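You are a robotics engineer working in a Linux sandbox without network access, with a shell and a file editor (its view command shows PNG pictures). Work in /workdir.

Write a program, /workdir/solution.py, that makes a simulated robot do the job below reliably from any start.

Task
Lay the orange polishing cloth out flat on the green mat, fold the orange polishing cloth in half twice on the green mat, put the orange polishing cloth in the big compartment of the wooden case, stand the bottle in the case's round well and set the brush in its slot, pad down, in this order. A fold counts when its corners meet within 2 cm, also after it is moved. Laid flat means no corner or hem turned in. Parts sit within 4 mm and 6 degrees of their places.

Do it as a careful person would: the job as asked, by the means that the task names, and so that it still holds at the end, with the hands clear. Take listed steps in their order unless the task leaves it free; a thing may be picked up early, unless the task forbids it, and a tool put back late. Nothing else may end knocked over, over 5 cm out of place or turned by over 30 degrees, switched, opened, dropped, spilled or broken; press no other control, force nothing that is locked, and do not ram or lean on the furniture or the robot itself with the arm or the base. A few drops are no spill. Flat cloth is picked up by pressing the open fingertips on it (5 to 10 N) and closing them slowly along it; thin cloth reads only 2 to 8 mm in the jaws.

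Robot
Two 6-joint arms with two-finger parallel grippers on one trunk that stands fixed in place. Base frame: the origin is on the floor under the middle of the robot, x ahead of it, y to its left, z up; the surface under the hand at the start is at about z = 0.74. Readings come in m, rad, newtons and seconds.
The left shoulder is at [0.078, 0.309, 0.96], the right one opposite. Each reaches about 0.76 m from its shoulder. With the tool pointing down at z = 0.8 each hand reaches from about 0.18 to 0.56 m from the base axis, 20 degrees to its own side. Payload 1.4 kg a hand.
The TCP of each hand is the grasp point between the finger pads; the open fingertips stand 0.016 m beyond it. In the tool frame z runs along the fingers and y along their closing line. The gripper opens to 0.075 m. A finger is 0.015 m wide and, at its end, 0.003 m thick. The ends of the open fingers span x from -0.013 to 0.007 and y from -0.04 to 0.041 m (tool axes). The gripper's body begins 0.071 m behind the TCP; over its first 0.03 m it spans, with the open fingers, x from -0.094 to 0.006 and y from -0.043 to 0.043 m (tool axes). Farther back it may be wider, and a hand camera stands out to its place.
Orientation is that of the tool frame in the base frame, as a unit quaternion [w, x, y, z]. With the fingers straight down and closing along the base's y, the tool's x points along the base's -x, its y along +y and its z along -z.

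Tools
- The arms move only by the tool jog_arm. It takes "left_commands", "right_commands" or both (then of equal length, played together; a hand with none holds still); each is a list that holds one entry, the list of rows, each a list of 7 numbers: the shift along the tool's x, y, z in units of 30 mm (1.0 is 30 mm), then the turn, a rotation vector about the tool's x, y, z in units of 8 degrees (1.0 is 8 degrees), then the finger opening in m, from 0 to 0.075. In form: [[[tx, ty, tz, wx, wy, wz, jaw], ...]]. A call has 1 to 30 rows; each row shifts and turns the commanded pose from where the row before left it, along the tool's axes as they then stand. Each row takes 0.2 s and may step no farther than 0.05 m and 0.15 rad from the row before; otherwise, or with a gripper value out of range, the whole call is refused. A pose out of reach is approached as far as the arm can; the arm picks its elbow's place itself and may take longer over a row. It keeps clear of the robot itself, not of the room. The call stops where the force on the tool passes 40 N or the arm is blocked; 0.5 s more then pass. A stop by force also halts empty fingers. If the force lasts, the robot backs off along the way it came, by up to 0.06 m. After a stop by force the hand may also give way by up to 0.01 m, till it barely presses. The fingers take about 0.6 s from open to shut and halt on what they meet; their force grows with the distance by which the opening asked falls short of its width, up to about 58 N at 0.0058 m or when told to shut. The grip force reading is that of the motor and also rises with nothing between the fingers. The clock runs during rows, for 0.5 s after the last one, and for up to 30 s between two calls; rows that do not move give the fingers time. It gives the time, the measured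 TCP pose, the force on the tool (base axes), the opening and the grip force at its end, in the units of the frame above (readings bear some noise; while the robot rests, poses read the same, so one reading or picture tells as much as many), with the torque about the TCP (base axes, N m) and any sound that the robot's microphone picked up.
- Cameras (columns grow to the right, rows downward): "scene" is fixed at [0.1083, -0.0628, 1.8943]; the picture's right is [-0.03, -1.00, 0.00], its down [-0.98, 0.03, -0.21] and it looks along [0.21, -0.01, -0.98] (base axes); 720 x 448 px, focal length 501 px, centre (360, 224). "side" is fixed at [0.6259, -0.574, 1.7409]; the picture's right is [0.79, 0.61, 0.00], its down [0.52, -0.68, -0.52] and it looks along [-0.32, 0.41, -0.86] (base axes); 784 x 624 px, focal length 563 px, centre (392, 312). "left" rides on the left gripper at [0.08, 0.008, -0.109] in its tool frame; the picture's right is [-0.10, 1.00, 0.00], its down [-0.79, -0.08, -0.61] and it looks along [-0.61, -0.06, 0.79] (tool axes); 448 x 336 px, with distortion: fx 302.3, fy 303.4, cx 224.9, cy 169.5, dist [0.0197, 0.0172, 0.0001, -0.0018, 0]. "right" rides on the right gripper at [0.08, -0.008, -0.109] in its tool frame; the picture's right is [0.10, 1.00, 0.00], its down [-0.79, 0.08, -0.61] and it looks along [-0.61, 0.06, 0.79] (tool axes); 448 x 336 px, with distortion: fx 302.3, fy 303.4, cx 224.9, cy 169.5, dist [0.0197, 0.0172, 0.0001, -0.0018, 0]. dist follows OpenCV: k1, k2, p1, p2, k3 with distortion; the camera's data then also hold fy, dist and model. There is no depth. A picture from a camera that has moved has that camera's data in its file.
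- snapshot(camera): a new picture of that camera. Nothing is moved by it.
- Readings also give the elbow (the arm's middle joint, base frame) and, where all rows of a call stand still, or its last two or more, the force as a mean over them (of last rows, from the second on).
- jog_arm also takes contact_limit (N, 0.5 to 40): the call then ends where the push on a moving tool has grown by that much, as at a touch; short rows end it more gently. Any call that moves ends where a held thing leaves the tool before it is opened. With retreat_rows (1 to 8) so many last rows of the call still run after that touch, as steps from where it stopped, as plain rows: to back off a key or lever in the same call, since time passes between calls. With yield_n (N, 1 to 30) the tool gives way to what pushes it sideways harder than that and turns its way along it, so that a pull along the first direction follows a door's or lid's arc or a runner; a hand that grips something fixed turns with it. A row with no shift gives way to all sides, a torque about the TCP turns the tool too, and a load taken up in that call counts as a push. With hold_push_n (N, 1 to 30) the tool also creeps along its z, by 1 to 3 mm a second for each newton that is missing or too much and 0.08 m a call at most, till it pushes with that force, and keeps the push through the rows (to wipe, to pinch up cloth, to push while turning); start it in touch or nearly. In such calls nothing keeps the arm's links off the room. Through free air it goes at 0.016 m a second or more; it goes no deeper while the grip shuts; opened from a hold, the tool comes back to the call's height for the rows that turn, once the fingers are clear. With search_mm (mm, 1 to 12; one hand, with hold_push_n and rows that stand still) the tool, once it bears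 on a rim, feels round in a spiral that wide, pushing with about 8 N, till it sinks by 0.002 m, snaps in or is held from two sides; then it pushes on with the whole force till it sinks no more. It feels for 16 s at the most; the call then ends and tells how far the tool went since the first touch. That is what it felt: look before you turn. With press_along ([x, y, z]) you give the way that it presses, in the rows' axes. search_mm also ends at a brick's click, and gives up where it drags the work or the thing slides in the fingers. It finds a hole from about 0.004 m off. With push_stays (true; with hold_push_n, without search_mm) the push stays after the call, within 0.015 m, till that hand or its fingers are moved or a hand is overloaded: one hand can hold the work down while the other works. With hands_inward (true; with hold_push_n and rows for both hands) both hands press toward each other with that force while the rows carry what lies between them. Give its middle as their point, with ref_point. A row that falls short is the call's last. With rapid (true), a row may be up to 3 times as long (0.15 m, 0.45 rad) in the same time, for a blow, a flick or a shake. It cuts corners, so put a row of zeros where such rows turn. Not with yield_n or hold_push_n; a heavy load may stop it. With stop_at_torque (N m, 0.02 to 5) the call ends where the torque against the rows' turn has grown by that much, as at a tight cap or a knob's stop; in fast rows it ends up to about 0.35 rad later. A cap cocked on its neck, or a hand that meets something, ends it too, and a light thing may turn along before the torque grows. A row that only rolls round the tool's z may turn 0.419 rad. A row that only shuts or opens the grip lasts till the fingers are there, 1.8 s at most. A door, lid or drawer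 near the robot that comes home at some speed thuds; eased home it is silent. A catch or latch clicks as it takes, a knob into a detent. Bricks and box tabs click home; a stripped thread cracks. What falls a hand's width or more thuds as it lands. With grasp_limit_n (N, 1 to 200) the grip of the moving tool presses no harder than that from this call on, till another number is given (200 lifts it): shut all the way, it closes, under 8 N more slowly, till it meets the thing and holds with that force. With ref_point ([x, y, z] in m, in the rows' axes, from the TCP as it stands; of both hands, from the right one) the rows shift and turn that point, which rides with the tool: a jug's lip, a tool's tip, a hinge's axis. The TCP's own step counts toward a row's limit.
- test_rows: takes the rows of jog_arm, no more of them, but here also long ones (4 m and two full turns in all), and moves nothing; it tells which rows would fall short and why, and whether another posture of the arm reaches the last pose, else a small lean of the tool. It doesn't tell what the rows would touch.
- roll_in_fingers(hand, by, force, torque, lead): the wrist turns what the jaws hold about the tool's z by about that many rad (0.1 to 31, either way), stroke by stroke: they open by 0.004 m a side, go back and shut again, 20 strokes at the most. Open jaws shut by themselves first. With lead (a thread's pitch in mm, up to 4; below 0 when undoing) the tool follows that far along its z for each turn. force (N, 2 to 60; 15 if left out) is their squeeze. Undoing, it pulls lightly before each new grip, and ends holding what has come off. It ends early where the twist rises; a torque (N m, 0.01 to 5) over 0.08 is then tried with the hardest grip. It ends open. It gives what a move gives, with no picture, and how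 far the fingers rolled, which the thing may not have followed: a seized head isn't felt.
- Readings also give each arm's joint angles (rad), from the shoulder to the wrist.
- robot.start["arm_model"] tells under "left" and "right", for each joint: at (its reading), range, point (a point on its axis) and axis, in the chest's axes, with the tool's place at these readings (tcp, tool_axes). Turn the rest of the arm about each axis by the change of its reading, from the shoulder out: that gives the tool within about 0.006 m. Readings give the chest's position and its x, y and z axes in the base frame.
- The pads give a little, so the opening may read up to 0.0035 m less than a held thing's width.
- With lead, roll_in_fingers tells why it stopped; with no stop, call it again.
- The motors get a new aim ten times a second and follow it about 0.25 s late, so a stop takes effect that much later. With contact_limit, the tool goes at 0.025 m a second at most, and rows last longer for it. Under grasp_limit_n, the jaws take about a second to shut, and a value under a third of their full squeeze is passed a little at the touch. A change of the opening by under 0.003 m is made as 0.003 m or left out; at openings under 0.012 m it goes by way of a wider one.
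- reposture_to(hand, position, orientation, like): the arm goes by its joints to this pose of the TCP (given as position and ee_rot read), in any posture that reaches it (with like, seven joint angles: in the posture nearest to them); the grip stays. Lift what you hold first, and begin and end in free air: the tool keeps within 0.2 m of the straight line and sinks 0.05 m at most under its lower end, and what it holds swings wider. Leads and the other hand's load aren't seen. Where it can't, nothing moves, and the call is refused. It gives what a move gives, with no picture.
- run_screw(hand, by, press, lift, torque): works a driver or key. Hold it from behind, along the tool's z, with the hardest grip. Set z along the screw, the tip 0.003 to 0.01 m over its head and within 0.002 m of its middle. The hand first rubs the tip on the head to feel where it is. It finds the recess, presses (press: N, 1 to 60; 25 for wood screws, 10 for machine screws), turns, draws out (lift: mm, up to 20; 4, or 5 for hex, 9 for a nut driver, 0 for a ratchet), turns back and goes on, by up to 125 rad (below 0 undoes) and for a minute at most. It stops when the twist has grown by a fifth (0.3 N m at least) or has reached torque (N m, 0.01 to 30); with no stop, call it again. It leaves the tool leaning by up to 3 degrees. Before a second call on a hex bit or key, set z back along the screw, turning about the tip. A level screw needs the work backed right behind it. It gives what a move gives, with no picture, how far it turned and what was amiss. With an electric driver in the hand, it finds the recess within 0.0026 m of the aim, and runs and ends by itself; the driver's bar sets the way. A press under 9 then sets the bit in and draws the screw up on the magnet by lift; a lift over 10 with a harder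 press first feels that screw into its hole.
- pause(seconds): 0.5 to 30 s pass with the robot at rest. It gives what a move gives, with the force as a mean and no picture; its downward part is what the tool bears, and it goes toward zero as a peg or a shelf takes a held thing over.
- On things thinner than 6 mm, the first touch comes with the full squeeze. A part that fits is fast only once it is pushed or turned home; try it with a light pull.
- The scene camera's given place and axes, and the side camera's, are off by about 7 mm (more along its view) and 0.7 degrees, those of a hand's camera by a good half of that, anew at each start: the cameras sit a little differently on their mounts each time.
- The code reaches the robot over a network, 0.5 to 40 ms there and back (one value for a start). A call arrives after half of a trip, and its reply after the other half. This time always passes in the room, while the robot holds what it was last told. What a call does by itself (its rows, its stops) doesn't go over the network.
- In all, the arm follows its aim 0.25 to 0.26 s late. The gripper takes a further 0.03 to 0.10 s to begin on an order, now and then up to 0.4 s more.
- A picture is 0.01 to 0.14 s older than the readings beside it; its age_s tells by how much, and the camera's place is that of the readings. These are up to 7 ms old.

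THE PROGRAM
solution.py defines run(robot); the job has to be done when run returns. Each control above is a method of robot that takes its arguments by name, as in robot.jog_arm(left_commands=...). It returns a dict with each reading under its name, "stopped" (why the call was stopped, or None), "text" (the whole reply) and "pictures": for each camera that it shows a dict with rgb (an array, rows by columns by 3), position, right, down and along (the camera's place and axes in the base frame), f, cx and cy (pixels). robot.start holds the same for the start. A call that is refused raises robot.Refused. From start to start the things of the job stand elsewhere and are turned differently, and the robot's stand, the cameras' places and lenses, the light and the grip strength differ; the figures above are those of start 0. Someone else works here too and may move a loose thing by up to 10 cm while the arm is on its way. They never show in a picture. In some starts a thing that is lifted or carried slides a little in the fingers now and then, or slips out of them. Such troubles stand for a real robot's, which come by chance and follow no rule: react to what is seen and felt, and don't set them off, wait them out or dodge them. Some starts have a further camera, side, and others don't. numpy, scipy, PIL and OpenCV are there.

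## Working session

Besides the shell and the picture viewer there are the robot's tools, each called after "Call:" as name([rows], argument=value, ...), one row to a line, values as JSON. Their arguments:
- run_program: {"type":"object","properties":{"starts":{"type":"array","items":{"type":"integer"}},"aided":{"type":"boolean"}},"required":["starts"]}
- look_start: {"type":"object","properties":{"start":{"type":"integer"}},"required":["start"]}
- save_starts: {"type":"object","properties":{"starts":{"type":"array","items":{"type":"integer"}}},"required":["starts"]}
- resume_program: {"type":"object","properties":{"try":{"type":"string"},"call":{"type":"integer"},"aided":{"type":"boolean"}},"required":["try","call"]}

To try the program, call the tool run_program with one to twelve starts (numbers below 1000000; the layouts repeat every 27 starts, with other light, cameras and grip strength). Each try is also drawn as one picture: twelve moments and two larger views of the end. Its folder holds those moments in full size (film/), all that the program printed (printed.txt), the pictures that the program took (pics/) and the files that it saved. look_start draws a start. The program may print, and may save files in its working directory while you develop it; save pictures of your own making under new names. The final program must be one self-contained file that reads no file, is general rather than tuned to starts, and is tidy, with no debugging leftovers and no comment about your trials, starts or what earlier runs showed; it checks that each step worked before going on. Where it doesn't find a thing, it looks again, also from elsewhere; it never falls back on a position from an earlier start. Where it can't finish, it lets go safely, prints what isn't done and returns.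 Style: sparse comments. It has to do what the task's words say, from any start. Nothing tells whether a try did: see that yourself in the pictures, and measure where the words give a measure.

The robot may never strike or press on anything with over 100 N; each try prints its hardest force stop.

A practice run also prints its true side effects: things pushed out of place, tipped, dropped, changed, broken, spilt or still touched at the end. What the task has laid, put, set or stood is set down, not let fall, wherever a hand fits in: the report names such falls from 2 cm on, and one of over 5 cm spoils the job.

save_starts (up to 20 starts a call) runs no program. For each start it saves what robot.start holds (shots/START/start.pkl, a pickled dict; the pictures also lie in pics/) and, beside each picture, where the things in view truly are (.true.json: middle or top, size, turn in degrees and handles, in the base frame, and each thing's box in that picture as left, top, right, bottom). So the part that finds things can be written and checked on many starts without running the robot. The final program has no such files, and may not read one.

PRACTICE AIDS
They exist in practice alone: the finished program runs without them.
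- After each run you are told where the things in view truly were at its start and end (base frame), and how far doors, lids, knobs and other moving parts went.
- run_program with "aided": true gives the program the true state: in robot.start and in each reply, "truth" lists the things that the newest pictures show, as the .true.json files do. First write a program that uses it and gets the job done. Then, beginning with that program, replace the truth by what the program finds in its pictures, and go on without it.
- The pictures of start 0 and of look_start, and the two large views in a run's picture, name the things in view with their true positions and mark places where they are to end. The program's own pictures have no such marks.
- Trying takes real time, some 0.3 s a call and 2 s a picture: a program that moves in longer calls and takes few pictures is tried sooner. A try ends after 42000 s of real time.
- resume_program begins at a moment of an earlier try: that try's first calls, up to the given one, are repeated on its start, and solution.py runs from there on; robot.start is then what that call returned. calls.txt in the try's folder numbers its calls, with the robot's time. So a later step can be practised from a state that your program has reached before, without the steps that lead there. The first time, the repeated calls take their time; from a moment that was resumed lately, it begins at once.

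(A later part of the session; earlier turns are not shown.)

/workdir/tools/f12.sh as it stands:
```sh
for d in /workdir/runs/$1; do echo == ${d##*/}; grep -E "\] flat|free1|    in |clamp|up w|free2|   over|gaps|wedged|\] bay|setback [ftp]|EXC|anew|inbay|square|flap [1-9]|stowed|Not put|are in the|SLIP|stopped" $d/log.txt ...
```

Call:
run_program(starts=[193,202,204,206,207,208,209,210,215,221,224,228], aided=true)

```text
start 193: the program ran to its end; ended at 458 s after 308 calls; force stops 0; side effects: none; picture: runs/268_start193/film.png
truly, at the start (base frame, m): orange polishing cloth middle [0.378, -0.489, 0.755], its own corners [[0.387, -0.373, 0.741], [0.389, -0.451, 0.741], [0.441, -0.556, 0.741], [0.405, -0.584, 0.741]], 24% lying open; green mat top [0.475, -0.155, 0.74], turned -90.0 degrees; big compartment of the wooden case top [0.435, 0.198, 0.75], turned -90.0 degrees; cleaner bottle middle [0.5, 0.448, 0.789], turned -172.0 degrees; record brush middle [0.399, 0.332, 0.76], turned -81.0 degrees; cleaning job tray middle [0.435, 0.21, 0.747], turned -90.0 degrees; wooden case middle [0.435, 0.168, 0.758], turned -90.0 degrees
truly, at the end (base frame, m): orange polishing cloth middle [0.44, 0.198, 0.753], its own corners [[0.491, 0.134, 0.753], [0.502, 0.136, 0.751], [0.502, 0.137, 0.755], [0.495, 0.136, 0.751]], 27% lying open; green mat top [0.475, -0.155, 0.74], turned -90.0 degrees; big compartment of the wooden case top [0.432, 0.198, 0.75], turned -90.0 degrees; cleaner bottle middle [0.488, 0.083, 0.799], turned 142.0 degrees; record brush middle [0.404, 0.082, 0.765], turned -91.0 degrees; cleaning job tray middle [0.435, 0.21, 0.747], turned -90.0 degrees; wooden case middle [0.432, 0.168, 0.758], turned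 -90.0 degrees
truly, parts that move: channel one fader slides from 0 (shut) to 70 (open) mm: 0 at the start, 0 to 0 on the way, 0 at the end; channel two fader slides from 0 (shut) to 70 (open) mm: 8 at the start, 8 to 8 on the way, 8 at the end; channel three fader slides from 0 (shut) to 70 (open) mm: 4 at the start, 4 to 4 on the way, 4 at the end; channel four fader slides from 0 (shut) to 70 (open) mm: 0 at the start, 0 to 0 on the way, 0 at the end; channel five fader slides from 0 (shut) to 70 (open) mm: 8 at the start, 8 to 8 on the way, 8 at the end; channel six fader slides from 0 (shut) to 70 (open) mm: 4 at the start, 4 to 4 on the way, 4 at the end; effect fader slides from 0 (shut) to 70 (open) mm: 0 at the start, 0 to 0 on the way, 0 at the end; rack amplifier master knob turns from -135 (shut) to 135 (open) degrees: 60 at the start, 60 to 60 on the way, 60 at the end

start 202: the program ran to its end; ended at 434 s after 285 calls; force stops 0; side effects: none; picture: runs/268_start202/film.png
truly, at the start (base frame, m): orange polishing cloth middle [0.448, -0.372, 0.758], its own corners [[0.405, -0.262, 0.741], [0.452, -0.32, 0.741], [0.543, -0.42, 0.741], [0.399, -0.419, 0.741]], 26% lying open; green mat top [0.475, -0.105, 0.74], turned -90.0 degrees; big compartment of the wooden case top [0.435, 0.248, 0.75], turned -90.0 degrees; cleaner bottle middle [0.532, 0.465, 0.789], turned -112.0 degrees; record brush middle [0.399, 0.382, 0.76], turned -81.0 degrees; cleaning job tray middle [0.435, 0.26, 0.747], turned -90.0 degrees; wooden case middle [0.435, 0.218, 0.758], turned -90.0 degrees
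truly, at the end (base frame, m): orange polishing cloth middle [0.451, 0.259, 0.753], its own corners [[0.505, 0.198, 0.758], [0.505, 0.199, 0.755], [0.512, 0.203, 0.765], [0.514, 0.198, 0.758]], 26% lying open; green mat top [0.475, -0.105, 0.74], turned -90.0 degrees; big compartment of the wooden case top [0.434, 0.248, 0.75], turned -90.0 degrees; cleaner bottle middle [0.489, 0.133, 0.799], turned -152.0 degrees; record brush middle [0.399, 0.382, 0.76], turned -81.0 degrees; cleaning job tray middle [0.435, 0.26, 0.747], turned -90.0 degrees; wooden case middle [0.434, 0.218, 0.758], turned -90.0 degrees; channel one fader middle [0.434, -0.747, 0.789], slid to 0.0 (shut 0.0, open 0.07); channel two fader middle [0.431, -0.778, 0.789], slid to 0.008 (shut 0.0, open 0.07)
truly, parts that move: channel one fader slides from 0 (shut) to 70 (open) mm: 0 at the start, 0 to 0 on the way, 0 at the end; channel two fader slides from 0 (shut) to 70 (open) mm: 8 at the start, 8 to 8 on the way, 8 at the end; channel three fader slides from 0 (shut) to 70 (open) mm: 4 at the start, 4 to 4 on the way, 4 at the end; channel four fader slides from 0 (shut) to 70 (open) mm: 0 at the start, 0 to 0 on the way, 0 at the end; channel five fader slides from 0 (shut) to 70 (open) mm: 8 at the start, 8 to 8 on the way, 8 at the end

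start 204: the program ran to its end; ended at 1183 s after 722 calls; force stops 0; side effects: none; picture: runs/268_start204/film.png
truly, at the start (base frame, m): orange polishing cloth middle [0.437, -0.379, 0.757], its own corners [[0.376, -0.292, 0.741], [0.431, -0.354, 0.741], [0.557, -0.431, 0.741], [0.371, -0.407, 0.741]], 30% lying open; green mat top [0.475, -0.055, 0.74], turned -90.0 degrees; big compartment of the wooden case top [0.435, 0.298, 0.75], turned -90.0 degrees; cleaner bottle middle [0.524, 0.546, 0.789], turned 158.0 degrees; record brush middle [0.399, 0.432, 0.76], turned -81.0 degrees; cleaning job tray middle [0.435, 0.31, 0.747], turned -90.0 degrees; wooden case middle [0.435, 0.268, 0.758], turned -90.0 degrees
truly, at the end (base frame, m): orange polishing cloth middle [0.446, 0.309, 0.753], its own corners [[0.504, 0.249, 0.753], [0.503, 0.25, 0.75], [0.502, 0.248, 0.751], [0.505, 0.247, 0.752]], 26% lying open; green mat top [0.475, -0.055, 0.74], turned -90.0 degrees; big compartment of the wooden case top [0.433, 0.298, 0.75], turned -90.0 degrees; cleaner bottle middle [0.489, 0.182, 0.799], turned 115.0 degrees; record brush middle [0.406, 0.183, 0.765], turned -90.0 degrees; cleaning job tray middle [0.435, 0.31, 0.747], turned -90.0 degrees; wooden case middle [0.433, 0.268, 0.758], turned -90.0 degrees; channel one fader middle [0.435, -0.697, 0.789], slid to 0.0 (shut 0.0, open 0.07); channel two fader middle [0.431, -0.728, 0.789], slid to 0.008 (shut 0.0, open 0.07); channel three fader middle [0.416, -0.754, 0.789], slid to 0.004 (shut 0.0, open 0.07); channel four fader middle [0.401, -0.781, 0.789], slid to 0.0 (shut 0.0, open 0.07)
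truly, parts that move: channel one fader slides from 0 (shut) to 70 (open) mm: 0 at the start, 0 to 0 on the way, 0 at the end; channel two fader slides from 0 (shut) to 70 (open) mm: 8 at the start, 8 to 8 on the way, 8 at the end; channel three fader slides from 0 (shut) to 70 (open) mm: 4 at the start, 4 to 4 on the way, 4 at the end; channel four fader slides from 0 (shut) to 70 (open) mm: 0 at the start, 0 to 0 on the way, 0 at the end; channel five fader slides from 0 (shut) to 70 (open) mm: 8 at the start, 8 to 8 on the way, 8 at the end; channel six fader slides from 0 (shut) to 70 (open) mm: 4 at the start, 4 to 4 on the way, 4 at the end

start 206: the program ran to its end; ended at 752 s after 452 calls; force stops 0; side effects: none; picture: runs/268_start206/film.png
truly, at the start (base frame, m): orange polishing cloth middle [0.537, -0.404, 0.756], its own corners [[0.508, -0.298, 0.741], [0.546, -0.376, 0.741], [0.597, -0.468, 0.741], [0.564, -0.379, 0.741]], 28% lying open; green mat top [0.525, -0.055, 0.74], turned -90.0 degrees; big compartment of the wooden case top [0.485, 0.298, 0.75], turned -90.0 degrees; cleaner bottle middle [0.471, 0.549, 0.789], turned 42.0 degrees; record brush middle [0.449, 0.432, 0.76], turned -81.0 degrees; cleaning job tray middle [0.485, 0.31, 0.747], turned -90.0 degrees; wooden case middle [0.485, 0.268, 0.758], turned -90.0 degrees
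truly, at the end (base frame, m): orange polishing cloth middle [0.497, 0.308, 0.753], its own corners [[0.551, 0.248, 0.752], [0.554, 0.248, 0.751], [0.556, 0.249, 0.756], [0.555, 0.246, 0.751]], 28% lying open; green mat top [0.525, -0.055, 0.74], turned -90.0 degrees; big compartment of the wooden case top [0.482, 0.299, 0.75], turned -91.0 degrees; cleaner bottle middle [0.536, 0.183, 0.799], turned -3.0 degrees; record brush middle [0.452, 0.183, 0.765], turned -91.0 degrees; cleaning job tray middle [0.485, 0.31, 0.747], turned -90.0 degrees; wooden case middle [0.481, 0.269, 0.758], turned -91.0 degrees; channel one fader middle [0.484, -0.698, 0.789], slid to 0.0 (shut 0.0, open 0.07); channel two fader middle [0.481, -0.728, 0.789], slid to 0.008 (shut 0.0, open 0.07); channel three fader middle [0.466, -0.755, 0.789], slid to 0.004 (shut 0.0, open 0.07); channel four fader middle [0.451, -0.781, 0.789], slid to 0.0 (shut 0.0, open 0.07)
truly, parts that move: channel one fader slides from 0 (shut) to 70 (open) mm: 0 at the start, 0 to 0 on the way, 0 at the end; channel two fader slides from 0 (shut) to 70 (open) mm: 8 at the start, 8 to 8 on the way, 8 at the end; channel three fader slides from 0 (shut) to 70 (open) mm: 4 at the start, 4 to 4 on the way, 4 at the end; channel four fader slides from 0 (shut) to 70 (open) mm: 0 at the start, 0 to 0 on the way, 0 at the end; channel five fader slides from 0 (shut) to 70 (open) mm: 8 at the start, 8 to 8 on the way, 8 at the end

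start 207: the program ran to its end; ended at 1145 s after 662 calls; force stops 0; side effects: none; picture: runs/268_start207/film.png
truly, at the start (base frame, m): orange polishing cloth middle [0.535, -0.44, 0.759], its own corners [[0.52, -0.332, 0.741], [0.542, -0.425, 0.74], [0.607, -0.502, 0.741], [0.526, -0.383, 0.794]], 23% lying open; green mat top [0.525, -0.105, 0.74], turned -90.0 degrees; big compartment of the wooden case top [0.485, 0.248, 0.75], turned -90.0 degrees; cleaner bottle middle [0.55, 0.489, 0.789], turned 155.0 degrees; record brush middle [0.449, 0.382, 0.76], turned -81.0 degrees; cleaning job tray middle [0.485, 0.26, 0.747], turned -90.0 degrees; wooden case middle [0.485, 0.218, 0.758], turned -90.0 degrees
truly, at the end (base frame, m): orange polishing cloth middle [0.49, 0.25, 0.754], its own corners [[0.544, 0.189, 0.766], [0.545, 0.185, 0.756], [0.547, 0.188, 0.753], [0.549, 0.188, 0.753]], 26% lying open; green mat top [0.525, -0.105, 0.74], turned -90.0 degrees; big compartment of the wooden case top [0.482, 0.247, 0.75], turned -91.0 degrees; cleaner bottle middle [0.537, 0.132, 0.799], turned 109.0 degrees; record brush middle [0.452, 0.132, 0.765], turned -91.0 degrees; cleaning job tray middle [0.485, 0.26, 0.747], turned -90.0 degrees; wooden case middle [0.481, 0.217, 0.758], turned -91.0 degrees; channel one fader middle [0.484, -0.748, 0.789], slid to 0.0 (shut 0.0, open 0.07); channel two fader middle [0.481, -0.778, 0.789], slid to 0.008 (shut 0.0, open 0.07)
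truly, parts that move: channel one fader slides from 0 (shut) to 70 (open) mm: 0 at the start, 0 to 0 on the way, 0 at the end; channel two fader slides from 0 (shut) to 70 (open) mm: 8 at the start, 8 to 8 on the way, 8 at the end; channel three fader slides from 0 (shut) to 70 (open) mm: 4 at the start, 4 to 4 on the way, 4 at the end

start 208: the program ran to its end; ended at 520 s after 349 calls; force stops 0; side effects: none; picture: runs/268_start208/film.png
truly, at the start (base frame, m): orange polishing cloth middle [0.423, -0.495, 0.756], its own corners [[0.376, -0.394, 0.741], [0.424, -0.463, 0.741], [0.519, -0.526, 0.741], [0.418, -0.446, 0.775]], 23% lying open; green mat top [0.475, -0.155, 0.74], turned -90.0 degrees; big compartment of the wooden case top [0.435, 0.198, 0.75], turned -90.0 degrees; cleaner bottle middle [0.436, 0.423, 0.789], turned 34.0 degrees; record brush middle [0.399, 0.332, 0.76], turned -81.0 degrees; cleaning job tray middle [0.435, 0.21, 0.747], turned -90.0 degrees; wooden case middle [0.435, 0.168, 0.758], turned -90.0 degrees
truly, at the end (base frame, m): orange polishing cloth middle [0.44, 0.201, 0.753], its own corners [[0.504, 0.143, 0.752], [0.496, 0.141, 0.76], [0.496, 0.138, 0.752], [0.503, 0.145, 0.753]], 26% lying open; green mat top [0.475, -0.155, 0.74], turned -90.0 degrees; big compartment of the wooden case top [0.435, 0.198, 0.75], turned -90.0 degrees; cleaner bottle middle [0.436, 0.423, 0.789], turned 34.0 degrees; record brush middle [0.399, 0.332, 0.76], turned -81.0 degrees; cleaning job tray middle [0.435, 0.21, 0.747], turned -90.0 degrees; wooden case middle [0.435, 0.168, 0.758], turned -90.0 degrees
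truly, parts that move: channel one fader slides from 0 (shut) to 70 (open) mm: 0 at the start, 0 to 0 on the way, 0 at the end; channel two fader slides from 0 (shut) to 70 (open) mm: 8 at the start, 8 to 8 on the way, 8 at the end; channel three fader slides from 0 (shut) to 70 (open) mm: 4 at the start, 4 to 4 on the way, 4 at the end; channel four fader slides from 0 (shut) to 70 (open) mm: 0 at the start, 0 to 0 on the way, 0 at the end; channel five fader slides from 0 (shut) to 70 (open) mm: 8 at the start, 8 to 8 on the way, 8 at the end; channel six fader slides from 0 (shut) to 70 (open) mm: 4 at the start, 4 to 4 on the way, 4 at the end; effect fader slides from 0 (shut) to 70 (open) mm: 0 at the start, 0 to 0 on the way, 0 at the end

start 209: the program ran to its end; ended at 1196 s after 774 calls; force stops 0; side effects: none; picture: runs/268_start209/film.png
truly, at the start (base frame, m): orange polishing cloth middle [0.439, -0.395, 0.749], its own corners [[0.407, -0.28, 0.741], [0.433, -0.361, 0.741], [0.535, -0.442, 0.739], [0.401, -0.453, 0.716]], 21% lying open; green mat top [0.425, -0.005, 0.74], turned -90.0 degrees; big compartment of the wooden case top [0.385, 0.348, 0.75], turned -90.0 degrees; cleaner bottle middle [0.468, 0.571, 0.789], turned 158.0 degrees; record brush middle [0.349, 0.482, 0.76], turned -81.0 degrees; cleaning job tray middle [0.385, 0.36, 0.747], turned -90.0 degrees; wooden case middle [0.385, 0.318, 0.758], turned -90.0 degrees
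truly, at the end (base frame, m): orange polishing cloth middle [0.4, 0.359, 0.753], its own corners [[0.457, 0.302, 0.754], [0.46, 0.296, 0.753], [0.456, 0.303, 0.752], [0.459, 0.301, 0.75]], 27% lying open; green mat top [0.425, -0.005, 0.74], turned -90.0 degrees; big compartment of the wooden case top [0.389, 0.351, 0.75], turned -90.0 degrees; cleaner bottle middle [0.444, 0.235, 0.799], turned 114.0 degrees; record brush middle [0.356, 0.291, 0.767], turned -87.0 degrees; cleaning job tray middle [0.385, 0.36, 0.747], turned -90.0 degrees; wooden case middle [0.389, 0.321, 0.758], turned -90.0 degrees; channel one fader middle [0.385, -0.647, 0.789], slid to 0.0 (shut 0.0, open 0.07); channel two fader middle [0.381, -0.678, 0.789], slid to 0.008 (shut 0.0, open 0.07); channel three fader middle [0.366, -0.705, 0.789], slid to 0.004 (shut 0.0, open 0.07); channel four fader middle [0.351, -0.731, 0.789], slid to 0.0 (shut 0.0, open 0.07); channel five fader middle [0.347, -0.762, 0.789], slid to 0.008 (shut 0.0, open 0.07); channel six fader middle [0.332, -0.788, 0.789], slid to 0.004 (shut 0.0, open 0.07)
truly, parts that move: channel one fader slides from 0 (shut) to 70 (open) mm: 0 at the start, 0 to 0 on the way, 0 at the end; channel two fader slides from 0 (shut) to 70 (open) mm: 8 at the start, 8 to 8 on the way, 8 at the end; channel three fader slides from 0 (shut) to 70 (open) mm: 4 at the start, 4 to 4 on the way, 4 at the end; channel four fader slides from 0 (shut) to 70 (open) mm: 0 at the start, 0 to 0 on the way, 0 at the end; channel five fader slides from 0 (shut) to 70 (open) mm: 8 at the start, 8 to 8 on the way, 8 at the end; channel six fader slides from 0 (shut) to 70 (open) mm: 4 at the start, 4 to 4 on the way, 4 at the end; effect fader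 slides from 0 (shut) to 70 (open) mm: 0 at the start, 0 to 0 on the way, 0 at the end

start 210: the program ran to its end; ended at 1251 s after 701 calls; force stops 0; side effects: none; picture: runs/268_start210/film.png
truly, at the start (base frame, m): orange polishing cloth middle [0.498, -0.327, 0.757], its own corners [[0.483, -0.223, 0.741], [0.485, -0.309, 0.741], [0.556, -0.415, 0.741], [0.536, -0.292, 0.741]], 26% lying open; green mat top [0.575, -0.055, 0.74], turned -90.0 degrees; big compartment of the wooden case top [0.535, 0.298, 0.75], turned -90.0 degrees; cleaner bottle middle [0.585, 0.518, 0.789], turned -89.0 degrees; record brush middle [0.499, 0.432, 0.76], turned -81.0 degrees; cleaning job tray middle [0.535, 0.31, 0.747], turned -90.0 degrees; wooden case middle [0.535, 0.268, 0.758], turned -90.0 degrees
truly, at the end (base frame, m): orange polishing cloth middle [0.559, -0.018, 0.742], its own corners [[0.431, -0.145, 0.741], [0.443, 0.099, 0.759], [0.689, 0.108, 0.741], [0.687, -0.144, 0.741]], 100% lying open; green mat top [0.575, -0.055, 0.74], turned -90.0 degrees; big compartment of the wooden case top [0.535, 0.298, 0.75], turned -90.0 degrees; cleaner bottle middle [0.585, 0.518, 0.789], turned -89.0 degrees; record brush middle [0.499, 0.432, 0.76], turned -81.0 degrees; wooden case middle [0.535, 0.268, 0.758], turned -90.0 degrees; cleaning job tray middle [0.535, 0.31, 0.747], turned -90.0 degrees
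truly, parts that move: channel one fader slides from 0 (shut) to 70 (open) mm: 0 at the start, 0 to 0 on the way, 0 at the end; channel two fader slides from 0 (shut) to 70 (open) mm: 8 at the start, 8 to 8 on the way, 8 at the end

start 215: the program ran to its end; ended at 619 s after 389 calls; force stops 0; side effects: none; picture: runs/268_start215/film.png
truly, at the start (base frame, m): orange polishing cloth middle [0.49, -0.536, 0.752], its own corners [[0.504, -0.432, 0.741], [0.511, -0.514, 0.741], [0.526, -0.588, 0.694], [0.519, -0.53, 0.752]], 20% lying open; green mat top [0.525, -0.155, 0.74], turned -90.0 degrees; big compartment of the wooden case top [0.485, 0.198, 0.75], turned -90.0 degrees; cleaner bottle middle [0.545, 0.332, 0.794], turned -75.0 degrees; record brush middle [0.449, 0.332, 0.76], turned -81.0 degrees; cleaning job tray middle [0.485, 0.21, 0.747], turned -90.0 degrees; wooden case middle [0.485, 0.168, 0.758], turned -90.0 degrees
truly, at the end (base frame, m): orange polishing cloth middle [0.493, 0.205, 0.753], its own corners [[0.548, 0.142, 0.764], [0.549, 0.141, 0.763], [0.545, 0.141, 0.751], [0.546, 0.145, 0.75]], 27% lying open; green mat top [0.525, -0.155, 0.74], turned -90.0 degrees; big compartment of the wooden case top [0.482, 0.198, 0.75], turned -91.0 degrees; cleaner bottle middle [0.536, 0.083, 0.799], turned -105.0 degrees; record brush middle [0.452, 0.083, 0.765], turned -91.0 degrees; cleaning job tray middle [0.485, 0.21, 0.747], turned -90.0 degrees; wooden case middle [0.481, 0.168, 0.758], turned -91.0 degrees
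truly, parts that move: channel one fader slides from 0 (shut) to 70 (open) mm: 0 at the start, 0 to 0 on the way, 0 at the end; channel two fader slides from 0 (shut) to 70 (open) mm: 8 at the start, 8 to 8 on the way, 8 at the end; channel three fader slides from 0 (shut) to 70 (open) mm: 4 at the start, 4 to 4 on the way, 4 at the end; channel four fader slides from 0 (shut) to 70 (open) mm: 0 at the start, 0 to 0 on the way, 0 at the end

start 221: the program ran to its end; ended at 941 s after 602 calls; force stops 1, the hardest at 49 N; side effects: none; picture: runs/268_start221/film.png
truly, at the start (base frame, m): orange polishing cloth middle [0.467, -0.252, 0.757], its own corners [[0.46, -0.149, 0.741], [0.478, -0.227, 0.741], [0.525, -0.346, 0.741], [0.504, -0.221, 0.75]], 23% lying open; green mat top [0.475, 0.045, 0.74], turned -90.0 degrees; big compartment of the wooden case top [0.435, 0.398, 0.75], turned -90.0 degrees; cleaner bottle middle [0.495, 0.646, 0.789], turned -20.0 degrees; record brush middle [0.399, 0.532, 0.76], turned -81.0 degrees; cleaning job tray middle [0.435, 0.41, 0.747], turned -90.0 degrees; wooden case middle [0.435, 0.368, 0.758], turned -90.0 degrees
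truly, at the end (base frame, m): orange polishing cloth middle [0.432, 0.403, 0.754], its own corners [[0.477, 0.323, 0.759], [0.465, 0.336, 0.756], [0.456, 0.346, 0.76], [0.477, 0.319, 0.751]], 28% lying open; green mat top [0.475, 0.045, 0.74], turned -90.0 degrees; big compartment of the wooden case top [0.435, 0.398, 0.75], turned -90.0 degrees; cleaner bottle middle [0.495, 0.646, 0.789], turned -20.0 degrees; record brush middle [0.399, 0.532, 0.76], turned -81.0 degrees; cleaning job tray middle [0.435, 0.41, 0.747], turned -90.0 degrees; wooden case middle [0.435, 0.368, 0.758], turned -90.0 degrees; channel one fader middle [0.435, -0.597, 0.789], slid to 0.0 (shut 0.0, open 0.07); channel two fader middle [0.431, -0.628, 0.789], slid to 0.008 (shut 0.0, open 0.07); channel three fader middle [0.416, -0.655, 0.789], slid to 0.004 (shut 0.0, open 0.07); channel four fader middle [0.401, -0.681, 0.789], slid to 0.0 (shut 0.0, open 0.07); channel five fader middle [0.397, -0.712, 0.789], slid to 0.008 (shut 0.0, open 0.07); channel six fader middle [0.382, -0.738, 0.789], slid to 0.004 (shut 0.0, open 0.07); effect fader middle [0.367, -0.764, 0.789], slid to 0.0 (shut 0.0, open 0.07); group fader middle [0.354, -0.796, 0.789], slid to 0.0 (shut 0.0, open 0.07); mixer effect mute button middle [0.385, -0.79, 0.787], slid to -0.0 (shut 0.0, open 0.002)
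truly, parts that move: channel one fader slides from 0 (shut) to 70 (open) mm: 0 at the start, 0 to 0 on the way, 0 at the end; channel two fader slides from 0 (shut) to 70 (open) mm: 8 at the start, 8 to 8 on the way, 8 at the end; channel three fader slides from 0 (shut) to 70 (open) mm: 4 at the start, 4 to 4 on the way, 4 at the end; channel four fader slides from 0 (shut) to 70 (open) mm: 0 at the start, 0 to 0 on the way, 0 at the end; channel five fader slides from 0 (shut) to 70 (open) mm: 8 at the start, 8 to 8 on the way, 8 at the end; channel six fader slides from 0 (shut) to 70 (open) mm: 4 at the start, 4 to 4 on the way, 4 at the end; effect fader slides from 0 (shut) to 70 (open) mm: 0 at the start, 0 to 0 on the way, 0 at the end; group fader slides from 0 (shut) to 70 (open) mm: 0 at the start, 0 to 0 on the way, 0 at the end

start 224: the program ran to its end; ended at 1251 s after 777 calls; force stops 0; side effects: care cloth is still touched; picture: runs/268_start224/film.png
truly, at the start (base frame, m): orange polishing cloth middle [0.462, -0.384, 0.754], its own corners [[0.44, -0.281, 0.741], [0.47, -0.356, 0.741], [0.56, -0.475, 0.741], [0.374, -0.395, 0.741]], 35% lying open; green mat top [0.425, -0.055, 0.74], turned -90.0 degrees; big compartment of the wooden case top [0.385, 0.298, 0.75], turned -90.0 degrees; cleaner bottle middle [0.453, 0.544, 0.789], turned -13.0 degrees; record brush middle [0.349, 0.432, 0.76], turned -81.0 degrees; cleaning job tray middle [0.385, 0.31, 0.747], turned -90.0 degrees; wooden case middle [0.385, 0.268, 0.758], turned -90.0 degrees
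truly, at the end (base frame, m): orange polishing cloth middle [0.44, 0.061, 0.759], its own corners [[0.447, 0.095, 0.757], [0.405, -0.011, 0.745], [0.356, -0.05, 0.741], [0.398, 0.059, 0.757]], 29% lying open; green mat top [0.425, -0.055, 0.74], turned -90.0 degrees; big compartment of the wooden case top [0.385, 0.298, 0.75], turned -90.0 degrees; cleaner bottle middle [0.453, 0.544, 0.789], turned -13.0 degrees; record brush middle [0.349, 0.432, 0.76], turned -81.0 degrees; wooden case middle [0.385, 0.268, 0.758], turned -90.0 degrees; cleaning job tray middle [0.385, 0.31, 0.747], turned -90.0 degrees
truly, parts that move: channel one fader slides from 0 (shut) to 70 (open) mm: 0 at the start, 0 to 0 on the way, 0 at the end; channel two fader slides from 0 (shut) to 70 (open) mm: 8 at the start, 8 to 8 on the way, 8 at the end; channel three fader slides from 0 (shut) to 70 (open) mm: 4 at the start, 4 to 4 on the way, 4 at the end; channel four fader slides from 0 (shut) to 70 (open) mm: 0 at the start, 0 to 0 on the way, 0 at the end; channel five fader slides from 0 (shut) to 70 (open) mm: 8 at the start, 8 to 8 on the way, 8 at the end; channel six fader slides from 0 (shut) to 70 (open) mm: 4 at the start, 4 to 4 on the way, 4 at the end

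start 228: the program ran to its end; ended at 542 s after 358 calls; force stops 0; side effects: none; picture: runs/268_start228/film.png
truly, at the start (base frame, m): orange polishing cloth middle [0.416, -0.271, 0.757], its own corners [[0.419, -0.165, 0.741], [0.415, -0.247, 0.741], [0.467, -0.361, 0.741], [0.456, -0.253, 0.741]], 25% lying open; green mat top [0.475, -0.005, 0.74], turned -90.0 degrees; big compartment of the wooden case top [0.435, 0.348, 0.75], turned -90.0 degrees; cleaner bottle middle [0.472, 0.583, 0.789], turned -25.0 degrees; record brush middle [0.399, 0.482, 0.76], turned -81.0 degrees; cleaning job tray middle [0.435, 0.36, 0.747], turned -90.0 degrees; wooden case middle [0.435, 0.318, 0.758], turned -90.0 degrees
truly, at the end (base frame, m): orange polishing cloth middle [0.45, 0.354, 0.753], its own corners [[0.51, 0.292, 0.752], [0.51, 0.296, 0.751], [0.502, 0.295, 0.754], [0.506, 0.293, 0.753]], 27% lying open; green mat top [0.475, -0.005, 0.74], turned -90.0 degrees; big compartment of the wooden case top [0.434, 0.349, 0.75], turned -90.0 degrees; cleaner bottle middle [0.489, 0.233, 0.799], turned -67.0 degrees; record brush middle [0.406, 0.234, 0.765], turned -90.0 degrees; cleaning job tray middle [0.435, 0.36, 0.747], turned -90.0 degrees; wooden case middle [0.434, 0.319, 0.758], turned -90.0 degrees; channel one fader middle [0.435, -0.647, 0.789], slid to 0.0 (shut 0.0, open 0.07); channel two fader middle [0.431, -0.678, 0.789], slid to 0.008 (shut 0.0, open 0.07); channel three fader middle [0.416, -0.705, 0.789], slid to 0.004 (shut 0.0, open 0.07); channel four fader middle [0.401, -0.731, 0.789], slid to 0.0 (shut 0.0, open 0.07); channel five fader middle [0.397, -0.762, 0.789], slid to 0.008 (shut 0.0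, open 0.07); channel six fader middle [0.382, -0.788, 0.789], slid to 0.004 (shut 0.0, open 0.07)
truly, parts that move: channel one fader slides from 0 (shut) to 70 (open) mm: 0 at the start, 0 to 0 on the way, 0 at the end; channel two fader slides from 0 (shut) to 70 (open) mm: 8 at the start, 8 to 8 on the way, 8 at the end; channel three fader slides from 0 (shut) to 70 (open) mm: 4 at the start, 4 to 4 on the way, 4 at the end; channel four fader slides from 0 (shut) to 70 (open) mm: 0 at the start, 0 to 0 on the way, 0 at the end; channel six fader slides from 0 (shut) to 70 (open) mm: 4 at the start, 4 to 4 on the way, 4 at the end; effect fader slides from 0 (shut) to 70 (open) mm: 0 at the start, 0 to 0 on the way, 0 at the end; channel five fader slides from 0 (shut) to 70 (open) mm: 8 at the start, 8 to 8 on the way, 8 at the end
```

```bash
cd /workdir; for s in 202 208 221; do echo == $s; cat runs/268_start$s/printed.txt | tail -3; tail -12 runs/268_start$s/log.txt | cut -c1-150; done; echo == 209; awk '/stowed/{f=1} f' runs/268_start209/log.txt | cut -c1-130 | head -60
```

```text
== 202
  [253] carried   bottle err [-1.2 -1.3 -0. ] s0.69 tilt 0.8/1 yaw -21.4/-62.0 in case [56, -81, 89]
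  [253] case      case   err [-1.1 -1.7  0. ] s0.36 tilt 0.0/0 yaw 0.5/0.0 in case [0, 0, 18]
      band [-0.905 -1.139 -1.743] 0.69 0.30
     settle 2 [ 0.6 -0.3 -1. ]
      path [-2.5  2.1  6.9] [-1.   0.6 -0.3]
      path [-2.7  0.8 -1.7] [ 0.1 -0.1  3.5]
      band [-0.706 -0.971 -1.525] 0.62 0.51
  [263] end       bottle err [-1.9 -1.1  0. ] s0.62 tilt 0.0/0 yaw -21.5/-62.0 in case [55, -85, 59]
  [263] case      case   err [-1.1 -1.3  0. ] s0.47 tilt 0.0/0 yaw 0.1/0.0 in case [0, 0, 18]
      off [-1.4  0.6  0. ]
[263 390s] stowed
Not put away: the brush (the case is not to be seen).
== 208
  [337] close     bottle err [  44.7 -121.3    5. ] s0.25 tilt 0.0/0 yaw 2.0/124.0 in case [1, 255, 49]
      band [-0.295 -0.446 -0.352] 0.25 0.04
      band [-0.257 -0.412 -0.767] 0.33 0.09
  [343] coarse    bottle err [ 0.3 -1.   0. ] s0.62 tilt 0.0/0 yaw 0.0/124.0 in case [1, 255, 49]
  [345] close     bottle err [-2.2 -1.2 -0. ] s0.56 tilt 0.0/0 yaw 0.2/124.0 in case [1, 255, 49]
      band [-0.279 -0.557 -0.487] 0.56 0.48
      band [-0.273 -0.537 -0.432] 0.57 0.51
  [345] coarse    bottle err [-1.3  2.6  0. ] s0.60 tilt 0.0/0 yaw 0.0/124.0 in case [1, 255, 49]
  [347] close     bottle err [-2.4  0.3  0. ] s0.56 tilt 0.0/0 yaw -0.3/124.0 in case [1, 255, 49]
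      band [-0.277 -0.544 -0.527] 0.56 0.49
      band [-0.271 -0.521 -0.465] 0.57 0.52
Not put away: the bottle and the brush (the bottle is not to be seen).
== 221
   inbay [77, 82]
   square 24/25 9
   flap 0
      step 6 line 16
      step 10 line 24
      step 6 line 18
      step 9 line 23
      step 5 line 16
      step 9 line 25
   [494] gaps [21, 23, 24] true 24/25
Spreading the cloth anew: the cloth does not lie folded in the case
Not put away: the cloth, the bottle and the brush (the cloth is not to be seen).
== 209
[647 1025s] stowed
  [651] coarse    brush  err [ 0.7 -0.6  0. ] s0.68 tilt 0.0/0 yaw 9.4/9.0 in case [-36, 164, 20]
  [653] close     brush  err [-0.8 -0.6  0. ] s0.69 tilt 0.0/0 yaw 9.1/9.0 in case [-36, 164, 20]
      back 0.02 -0.03 0.04  0.69 0.65
   tilt 0.3 True
      back -0.01 -0.08 0.19  0.65 0.30
  [655] near      brush  err [1.6 0.  0. ] s0.65 tilt 0.0/0 yaw 8.9/9.0 in case [-36, 164, 20]
      back 0.04 0.03 -0.23  0.67 0.60
  [657] near      brush  err [ 2.4 -0.4  0. ] s0.67 tilt 0.0/0 yaw 8.7/9.0 in case [-36, 164, 20]
     settle 1 [ 0.4  0.7 -0.5]
   width 0.0294 23.4
      back 0.04 0.04 -0.53  0.65 0.30
  [661] gripped   brush  err [1.8 0.1 0. ] s0.65 tilt 0.0/0 yaw 8.7/9.0 in case [-35, 163, 20]
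   ! stopped 662 row 13 (left hand): the held thing left the tool; the commanded pose is now the ['stow', 'move', 'send'] [0.5, -0
SLIPPED
  [670] coarse    brush  err [ 4.2  0.8 -2. ] s0.77 tilt 0.0/9 yaw 1.6/4.0 in case [-33, -29, 27]
  [672] close     brush  err [ 0.9 -2.2 -2. ] s0.67 tilt 0.0/9 yaw 2.2/4.0 in case [-33, -29, 27]
      back 0.03 -0.03 -0.06  0.67 0.51
   tilt 0.3 True
      back -0.00 -0.07 0.12  0.58 0.30
  [674] near      brush  err [ 3.6 -1.4 -2. ] s0.58 tilt 0.0/9 yaw 1.9/4.0 in case [-33, -29, 27]
      back 0.04 -0.01 -0.28  0.52 0.33
  [676] near      brush  err [ 5.1 -0.  -2. ] s0.52 tilt 0.0/9 yaw 3.0/4.0 in case [-33, -29, 27]
     settle 0 [ 3.5  0.7 -8.5]
  [685] coarse    brush  err [ 4.5  0.5 -2. ] s0.77 tilt 0.0/8 yaw 1.9/3.0 in case [-33, -29, 27]
  [687] close     brush  err [ 0.7 -3.1 -2. ] s0.69 tilt 0.0/8 yaw 3.2/3.0 in case [-33, -29, 27]
      back 0.03 -0.02 -0.02  0.69 0.50
   tilt 0.3 True
      back -0.00 -0.07 0.15  0.60 0.30
  [689] near      brush  err [ 4.5 -1.9 -2. ] s0.60 tilt 0.0/8 yaw 2.1/3.0 in case [-33, -29, 27]
      back 0.04 0.00 -0.22  0.54 0.33
  [691] near      brush  err [ 5.8 -1.1 -2. ] s0.54 tilt 0.0/8 yaw 2.9/3.0 in case [-33, -29, 27]
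     settle 0 [ 5.3  0.8 -8.6]
  [700] coarse    brush  err [ 3.7  0.8 -2. ] s0.76 tilt 0.0/9 yaw 1.7/3.0 in case [-32, -30, 27]
  [702] close     brush  err [ 0.1 -2.8 -2. ] s0.69 tilt 0.0/9 yaw 2.7/3.0 in case [-32, -30, 27]
      back 0.03 -0.03 0.02  0.69 0.49
   tilt 0.3 True
      back -0.00 -0.07 0.19  0.59 0.30
  [704] near      brush  err [ 3.2 -1.8 -2. ] s0.59 tilt 0.0/9 yaw 1.7/3.0 in case [-32, -30, 27]
      back 0.04 -0.03 -0.20  0.55 0.31
  [706] near      brush  err [ 4.5 -0.4 -2. ] s0.55 tilt 0.0/9 yaw 2.9/3.0 in case [-32, -30, 27]
     settle 0 [ 3.5  1.  -8.7]
  [715] coarse    brush  err [ 4.4  1.  -2. ] s0.76 tilt 0.0/9 yaw 1.7/3.0 in case [-32, -30, 27]
  [717] close     brush  err [ 0.2 -2.4 -2. ] s0.70 tilt 0.0/9 yaw 2.8/3.0 in case [-32, -30, 27]
      back 0.03 -0.03 0.02  0.70 0.51
   tilt 0.3 True
      back -0.00 -0.08 0.23  0.61 0.30
  [719] near      brush  err [ 3.4 -1.  -2. ] s0.61 tilt 0.0/9 yaw 2.0/3.0 in case [-32, -30, 27]
      back 0.02 -0.03 -0.22  0.52 0.28
  [721] near      brush  err [ 8.4 -0.8 -2. ] s0.52 tilt 0.0/9 yaw 3.6/3.0 in case [-32, -30, 27]
     settle 0 [ 4.7  0.7 -8.5]
  [730] coarse    brush  err [ 3.5  0.6 -2. ] s0.76 tilt 0.0/9 yaw 2.5/3.0 in case [-32, -29, 27]
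  [732] close     brush  err [ 0.1 -2.7 -2. ] s0.69 tilt 0.0/9 yaw 2.5/3.0 in case [-32, -29, 27]
      back 0.03 -0.03 -0.11  0.69 0.47
   tilt 0.3 True
      back -0.00 -0.07 0.20  0.60 0.30
  [734] near      brush  err [ 3.5 -1.4 -2. ] s0.60 tilt 0.0/9 yaw 1.9/3.0 in case [-32, -29, 27]
      back 0.04 0.01 -0.30  0.57 0.30
  [736] near      brush  err [ 4.6 -1.1 -2. ] s0.57 tilt 0.0/9 yaw 3.3/3.0 in case [-32, -29, 27]
     settle 0 [ 4.   0.4 -8.8]
```

```bash
cd /workdir; sh tools/f12.sh '268_*' | sed 's/ crease [0-9]* length [0-9]*//g; s/| square [0-9/]* [0-9]*//g; s/, /,/g; s/| 0.00//g; s/setback fold_once the//g; s/wedged 0 \(w[0-9]*\) \([0-9/]*\) [^|]*/W \1 \2/g'
```

```text
== 268_start193
[136 205s] flat| f1 [[4,4,2],[-3,-249,3],[-2,-254,0]]| in37| w21| free2 14/14 [[5,4,2],[-4,1,1],[-7,-3,4]]| over 0| gaps [16,16,16]| W w40 17/17| bay 11/12 [[-2,4,2],[0,-7,0],[1,-7,4]]| inbay [76,66]| gaps [15,15,14]|[276 410s] stowed|[302 450s] stowed| inbay [74,66]|The cloth,the bottle and the brush are in the case.|
== 268_start202
[128 191s] flat| f1 [[0,2,4],[-1,-252,-3],[-1,-254,-5]]| in37| w19| free2 9/14 [[1,3,4],[-8,4,4],[-6,-1,13]]| over 2| gaps [5,5,4]| W w35 9/14| bay 8/12 [[-2,0,3],[-2,-8,3],[1,-7,10]]| inbay [85,79]| gaps [7,3,4]|[263 390s] stowed|Not put away: the brush (the case is not to be seen).|
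== 268_start204
[326 572s] flat| f1 [[-6,-3,5],[2,-251,2],[-4,-252,-1]]| in52| w21| free2 21/23 [[-6,-3,3],[8,13,6],[7,-4,22]]| over 6| gaps [31,40,31]|
 ANEW corners do not meet|[555 951s] flat| f1 [[1,1,2],[4,-246,12],[5,-250,0]]| in37| w21| free2 7/9 [[0,1,1],[1,5,1],[-1,-2,7]]| over 0| gaps [4,4,4]| W w28 5/5| bay 3/4 [[-2,1,1],[-3,-1,2],[-1,0,3]]| inbay [81,80]| flap 1| gaps [3,4,3]|[692 1140s] stowed|[716 1176s] stowed| inbay [82,82]|The cloth,the bottle and the brush are in the case.|
== 268_start206
[273 492s] flat| f1 [[5,3,0],[-3,-249,6],[-1,-253,0]]| in37| w21| free2 7/17 [[5,2,0],[1,7,0],[1,1,16]]| over 2| gaps [14,12,12]| W w38 7/12| bay 5/7 [[0,4,1],[-2,-1,0],[0,-1,6]]| inbay [81,79]| gaps [3,3,3]|[405 686s] stowed|[446 745s] stowed| inbay [81,79]|The cloth,the bottle and the brush are in the case.|
== 268_start207
[280 523s] flat| f1 [[0,-3,4],[-1,-257,3],[-4,-253,1]]| in46| w18| free2 36/36 [[-1,-3,1],[17,15,3],[-1,-16,3]]| over 7| gaps [37,37,37]|
 ANEW corners do not meet|[495 895s] flat| f1 [[2,2,1],[-1,-249,0],[1,-254,-3]]| in46| w18| free2 13/25 [[3,1,1],[7,5,4],[12,-4,22]]| over 0| gaps [23,23,37]| W w31 9/15| bay 5/14 [[0,1,0],[-2,4,3],[1,5,13]]| inbay [74,73]| gaps [10,8,9]|[630 1098s] stowed|[656 1138s] stowed| inbay [73,73]|The cloth,the bottle and the brush are in the case.|
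== 268_start208
[182 303s] flat| f1 [[1,-6,1],[3,-256,7],[0,-254,1]]| in60| w23| free2 14/21 [[0,-5,1],[11,3,4],[3,-8,19]]| over 1| gaps [16,15,16]| W w39 11/18| bay 9/12 [[3,2,1],[-4,8,1],[-1,8,9]]| inbay [71,71]| gaps [3,8,8]|Not put away: the bottle and the brush (the bottle is not to be seen).|
== 268_start209
[271 462s] flat| f1 [[1,-3,1],[2,-253,3],[1,-254,0]]| in47| w18| 1.00| MISS| in48| w24| MISS| in44| w21| free2 36/36 [[1,-2,1],[16,31,0],[5,8,10]]| over 22| setback fold_twice the end lies too far over|
 ANEW cloth lies askew|[512 834s] flat| f1 [[5,-4,9],[5,-252,0],[12,-255,0]]| in39| w21| free2 13/13 [[5,-4,7],[3,9,7],[8,0,7]]| over 3| gaps [22,23,22]| W w38 13/13| bay 8/8 [[2,4,1],[-5,0,2],[1,3,3]]| inbay [80,79]| gaps [5,18,5]|[647 1025s] stowed| slip|SLIPPED|Not put away: the brush (the brush would not go into its place).|
== 268_start210
[406 768s] flat|  cloth was out of reach| f1 [[-3,-5,0],[-3,-259,1],[-2,-252,0]]| in46| w20| free2 30/30 [[-4,-4,3],[15,19,2],[6,5,7]]| over 13| gaps [31,31,30]|
 ANEW corners do not meet|[660 1192s] flat|
 ANEW cloth lies askew|[691 1240s] flat|
 ANEW cloth lies askew|Not put away: the cloth,the bottle and the brush (dev limit).|
== 268_start215
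[188 326s] flat| f1 [[1,9,2],[-1,-242,2],[0,-247,0]]| in37| w20| free2 8/25 [[2,7,0],[2,-1,20],[1,4,25]]| over 6| gaps [14,14,16]| W w37 7/16| bay 6/14 [[-4,0,1],[-3,-5,12],[-5,-4,13]]| inbay [81,71]| gaps [3,4,3]|[321 518s] stowed| slip|SLIPPED| slip|SLIPPED|[383 611s] stowed| inbay [79,72]|The cloth,the bottle and the brush are in the case.|
== 268_start221
 ! stopped 107 row 4 (right hand): the force on the tool pas|[328 580s] flat|  pinch missed the middle|
 ANEW cloth lies askew|[370 637s] flat| f1 [[2,2,10],[16,-247,14],[9,-254,0]]| in46| w20| free2 10/14 [[2,2,4],[9,2,5],[3,-6,12]]| over 1| gaps [8,7,8]| W w20 12/15| MISS| W w25 12/15| bay 24/25 [[4,0,6],[15,11,5],[22,9,8]]| inbay [77,82]| gaps [21,23,24]|
 ANEW cloth does not lie folded in the case|Not put away: the cloth,the bottle and the brush (the cloth is not to be seen).|
== 268_start224
 slip|[224 391s] flat| f1 [[0,2,1],[-4,-249,0],[2,-256,0]]| in39| w19| free2 15/21 [[0,2,1],[-6,-12,16],[-2,-11,16]]| over 1| gaps [6,4,5]| W w19 15/19| MISS| W w27 11/13| bay 16/23 [[-3,0,6],[13,2,19],[9,6,17]]| inbay [88,78]|
 ANEW cloth does not lie folded in the case|[423 697s] flat| f1 [[3,1,4],[-2,-249,8],[1,-249,5]]| in37| w19| free2 9/10 [[2,2,1],[0,0,7],[-2,-6,5]]| over 0| gaps [8,8,8]| W w23 15/15| bay 24/24 [[9,-1,-3],[12,-7,-1],[22,-10,-4]]| inbay [77,86]| gaps [23,26,26]|
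 ANEW cloth does not lie folded in the case|[649 1062s] flat| f1 [[3,3,7],[5,-249,9],[4,-253,0]]| in37| w19| free2 13/24 [[2,4,3],[0,-1,8],[-1,-9,22]]| over 0| gaps [9,4,6]| W w23 11/17| bay 31/33 [[11,-7,5],[16,-8,6],[26,-16,12]]| inbay [80,82]| gaps [34,34,45]|
 ANEW cloth does not lie folded in the case|Not put away: the cloth,the bottle and the brush (dev limit).|
== 268_start228
[175 269s] flat| f1 [[0,9,1],[-8,-244,0],[-6,-254,0]]| in60| w20| free2 12/12 [[0,9,1],[6,3,2],[7,-1,3]]| over 0| gaps [11,11,11]| W w0 12/12| MISS| W w30 11/11| bay 9/10 [[-5,0,1],[-4,4,2],[-2,9,3]]| inbay [79,73]| gaps [7,4,5]|[326 495s] stowed|[352 535s] stowed| inbay [80,74]|The cloth,the bottle and the brush are in the case.|
```

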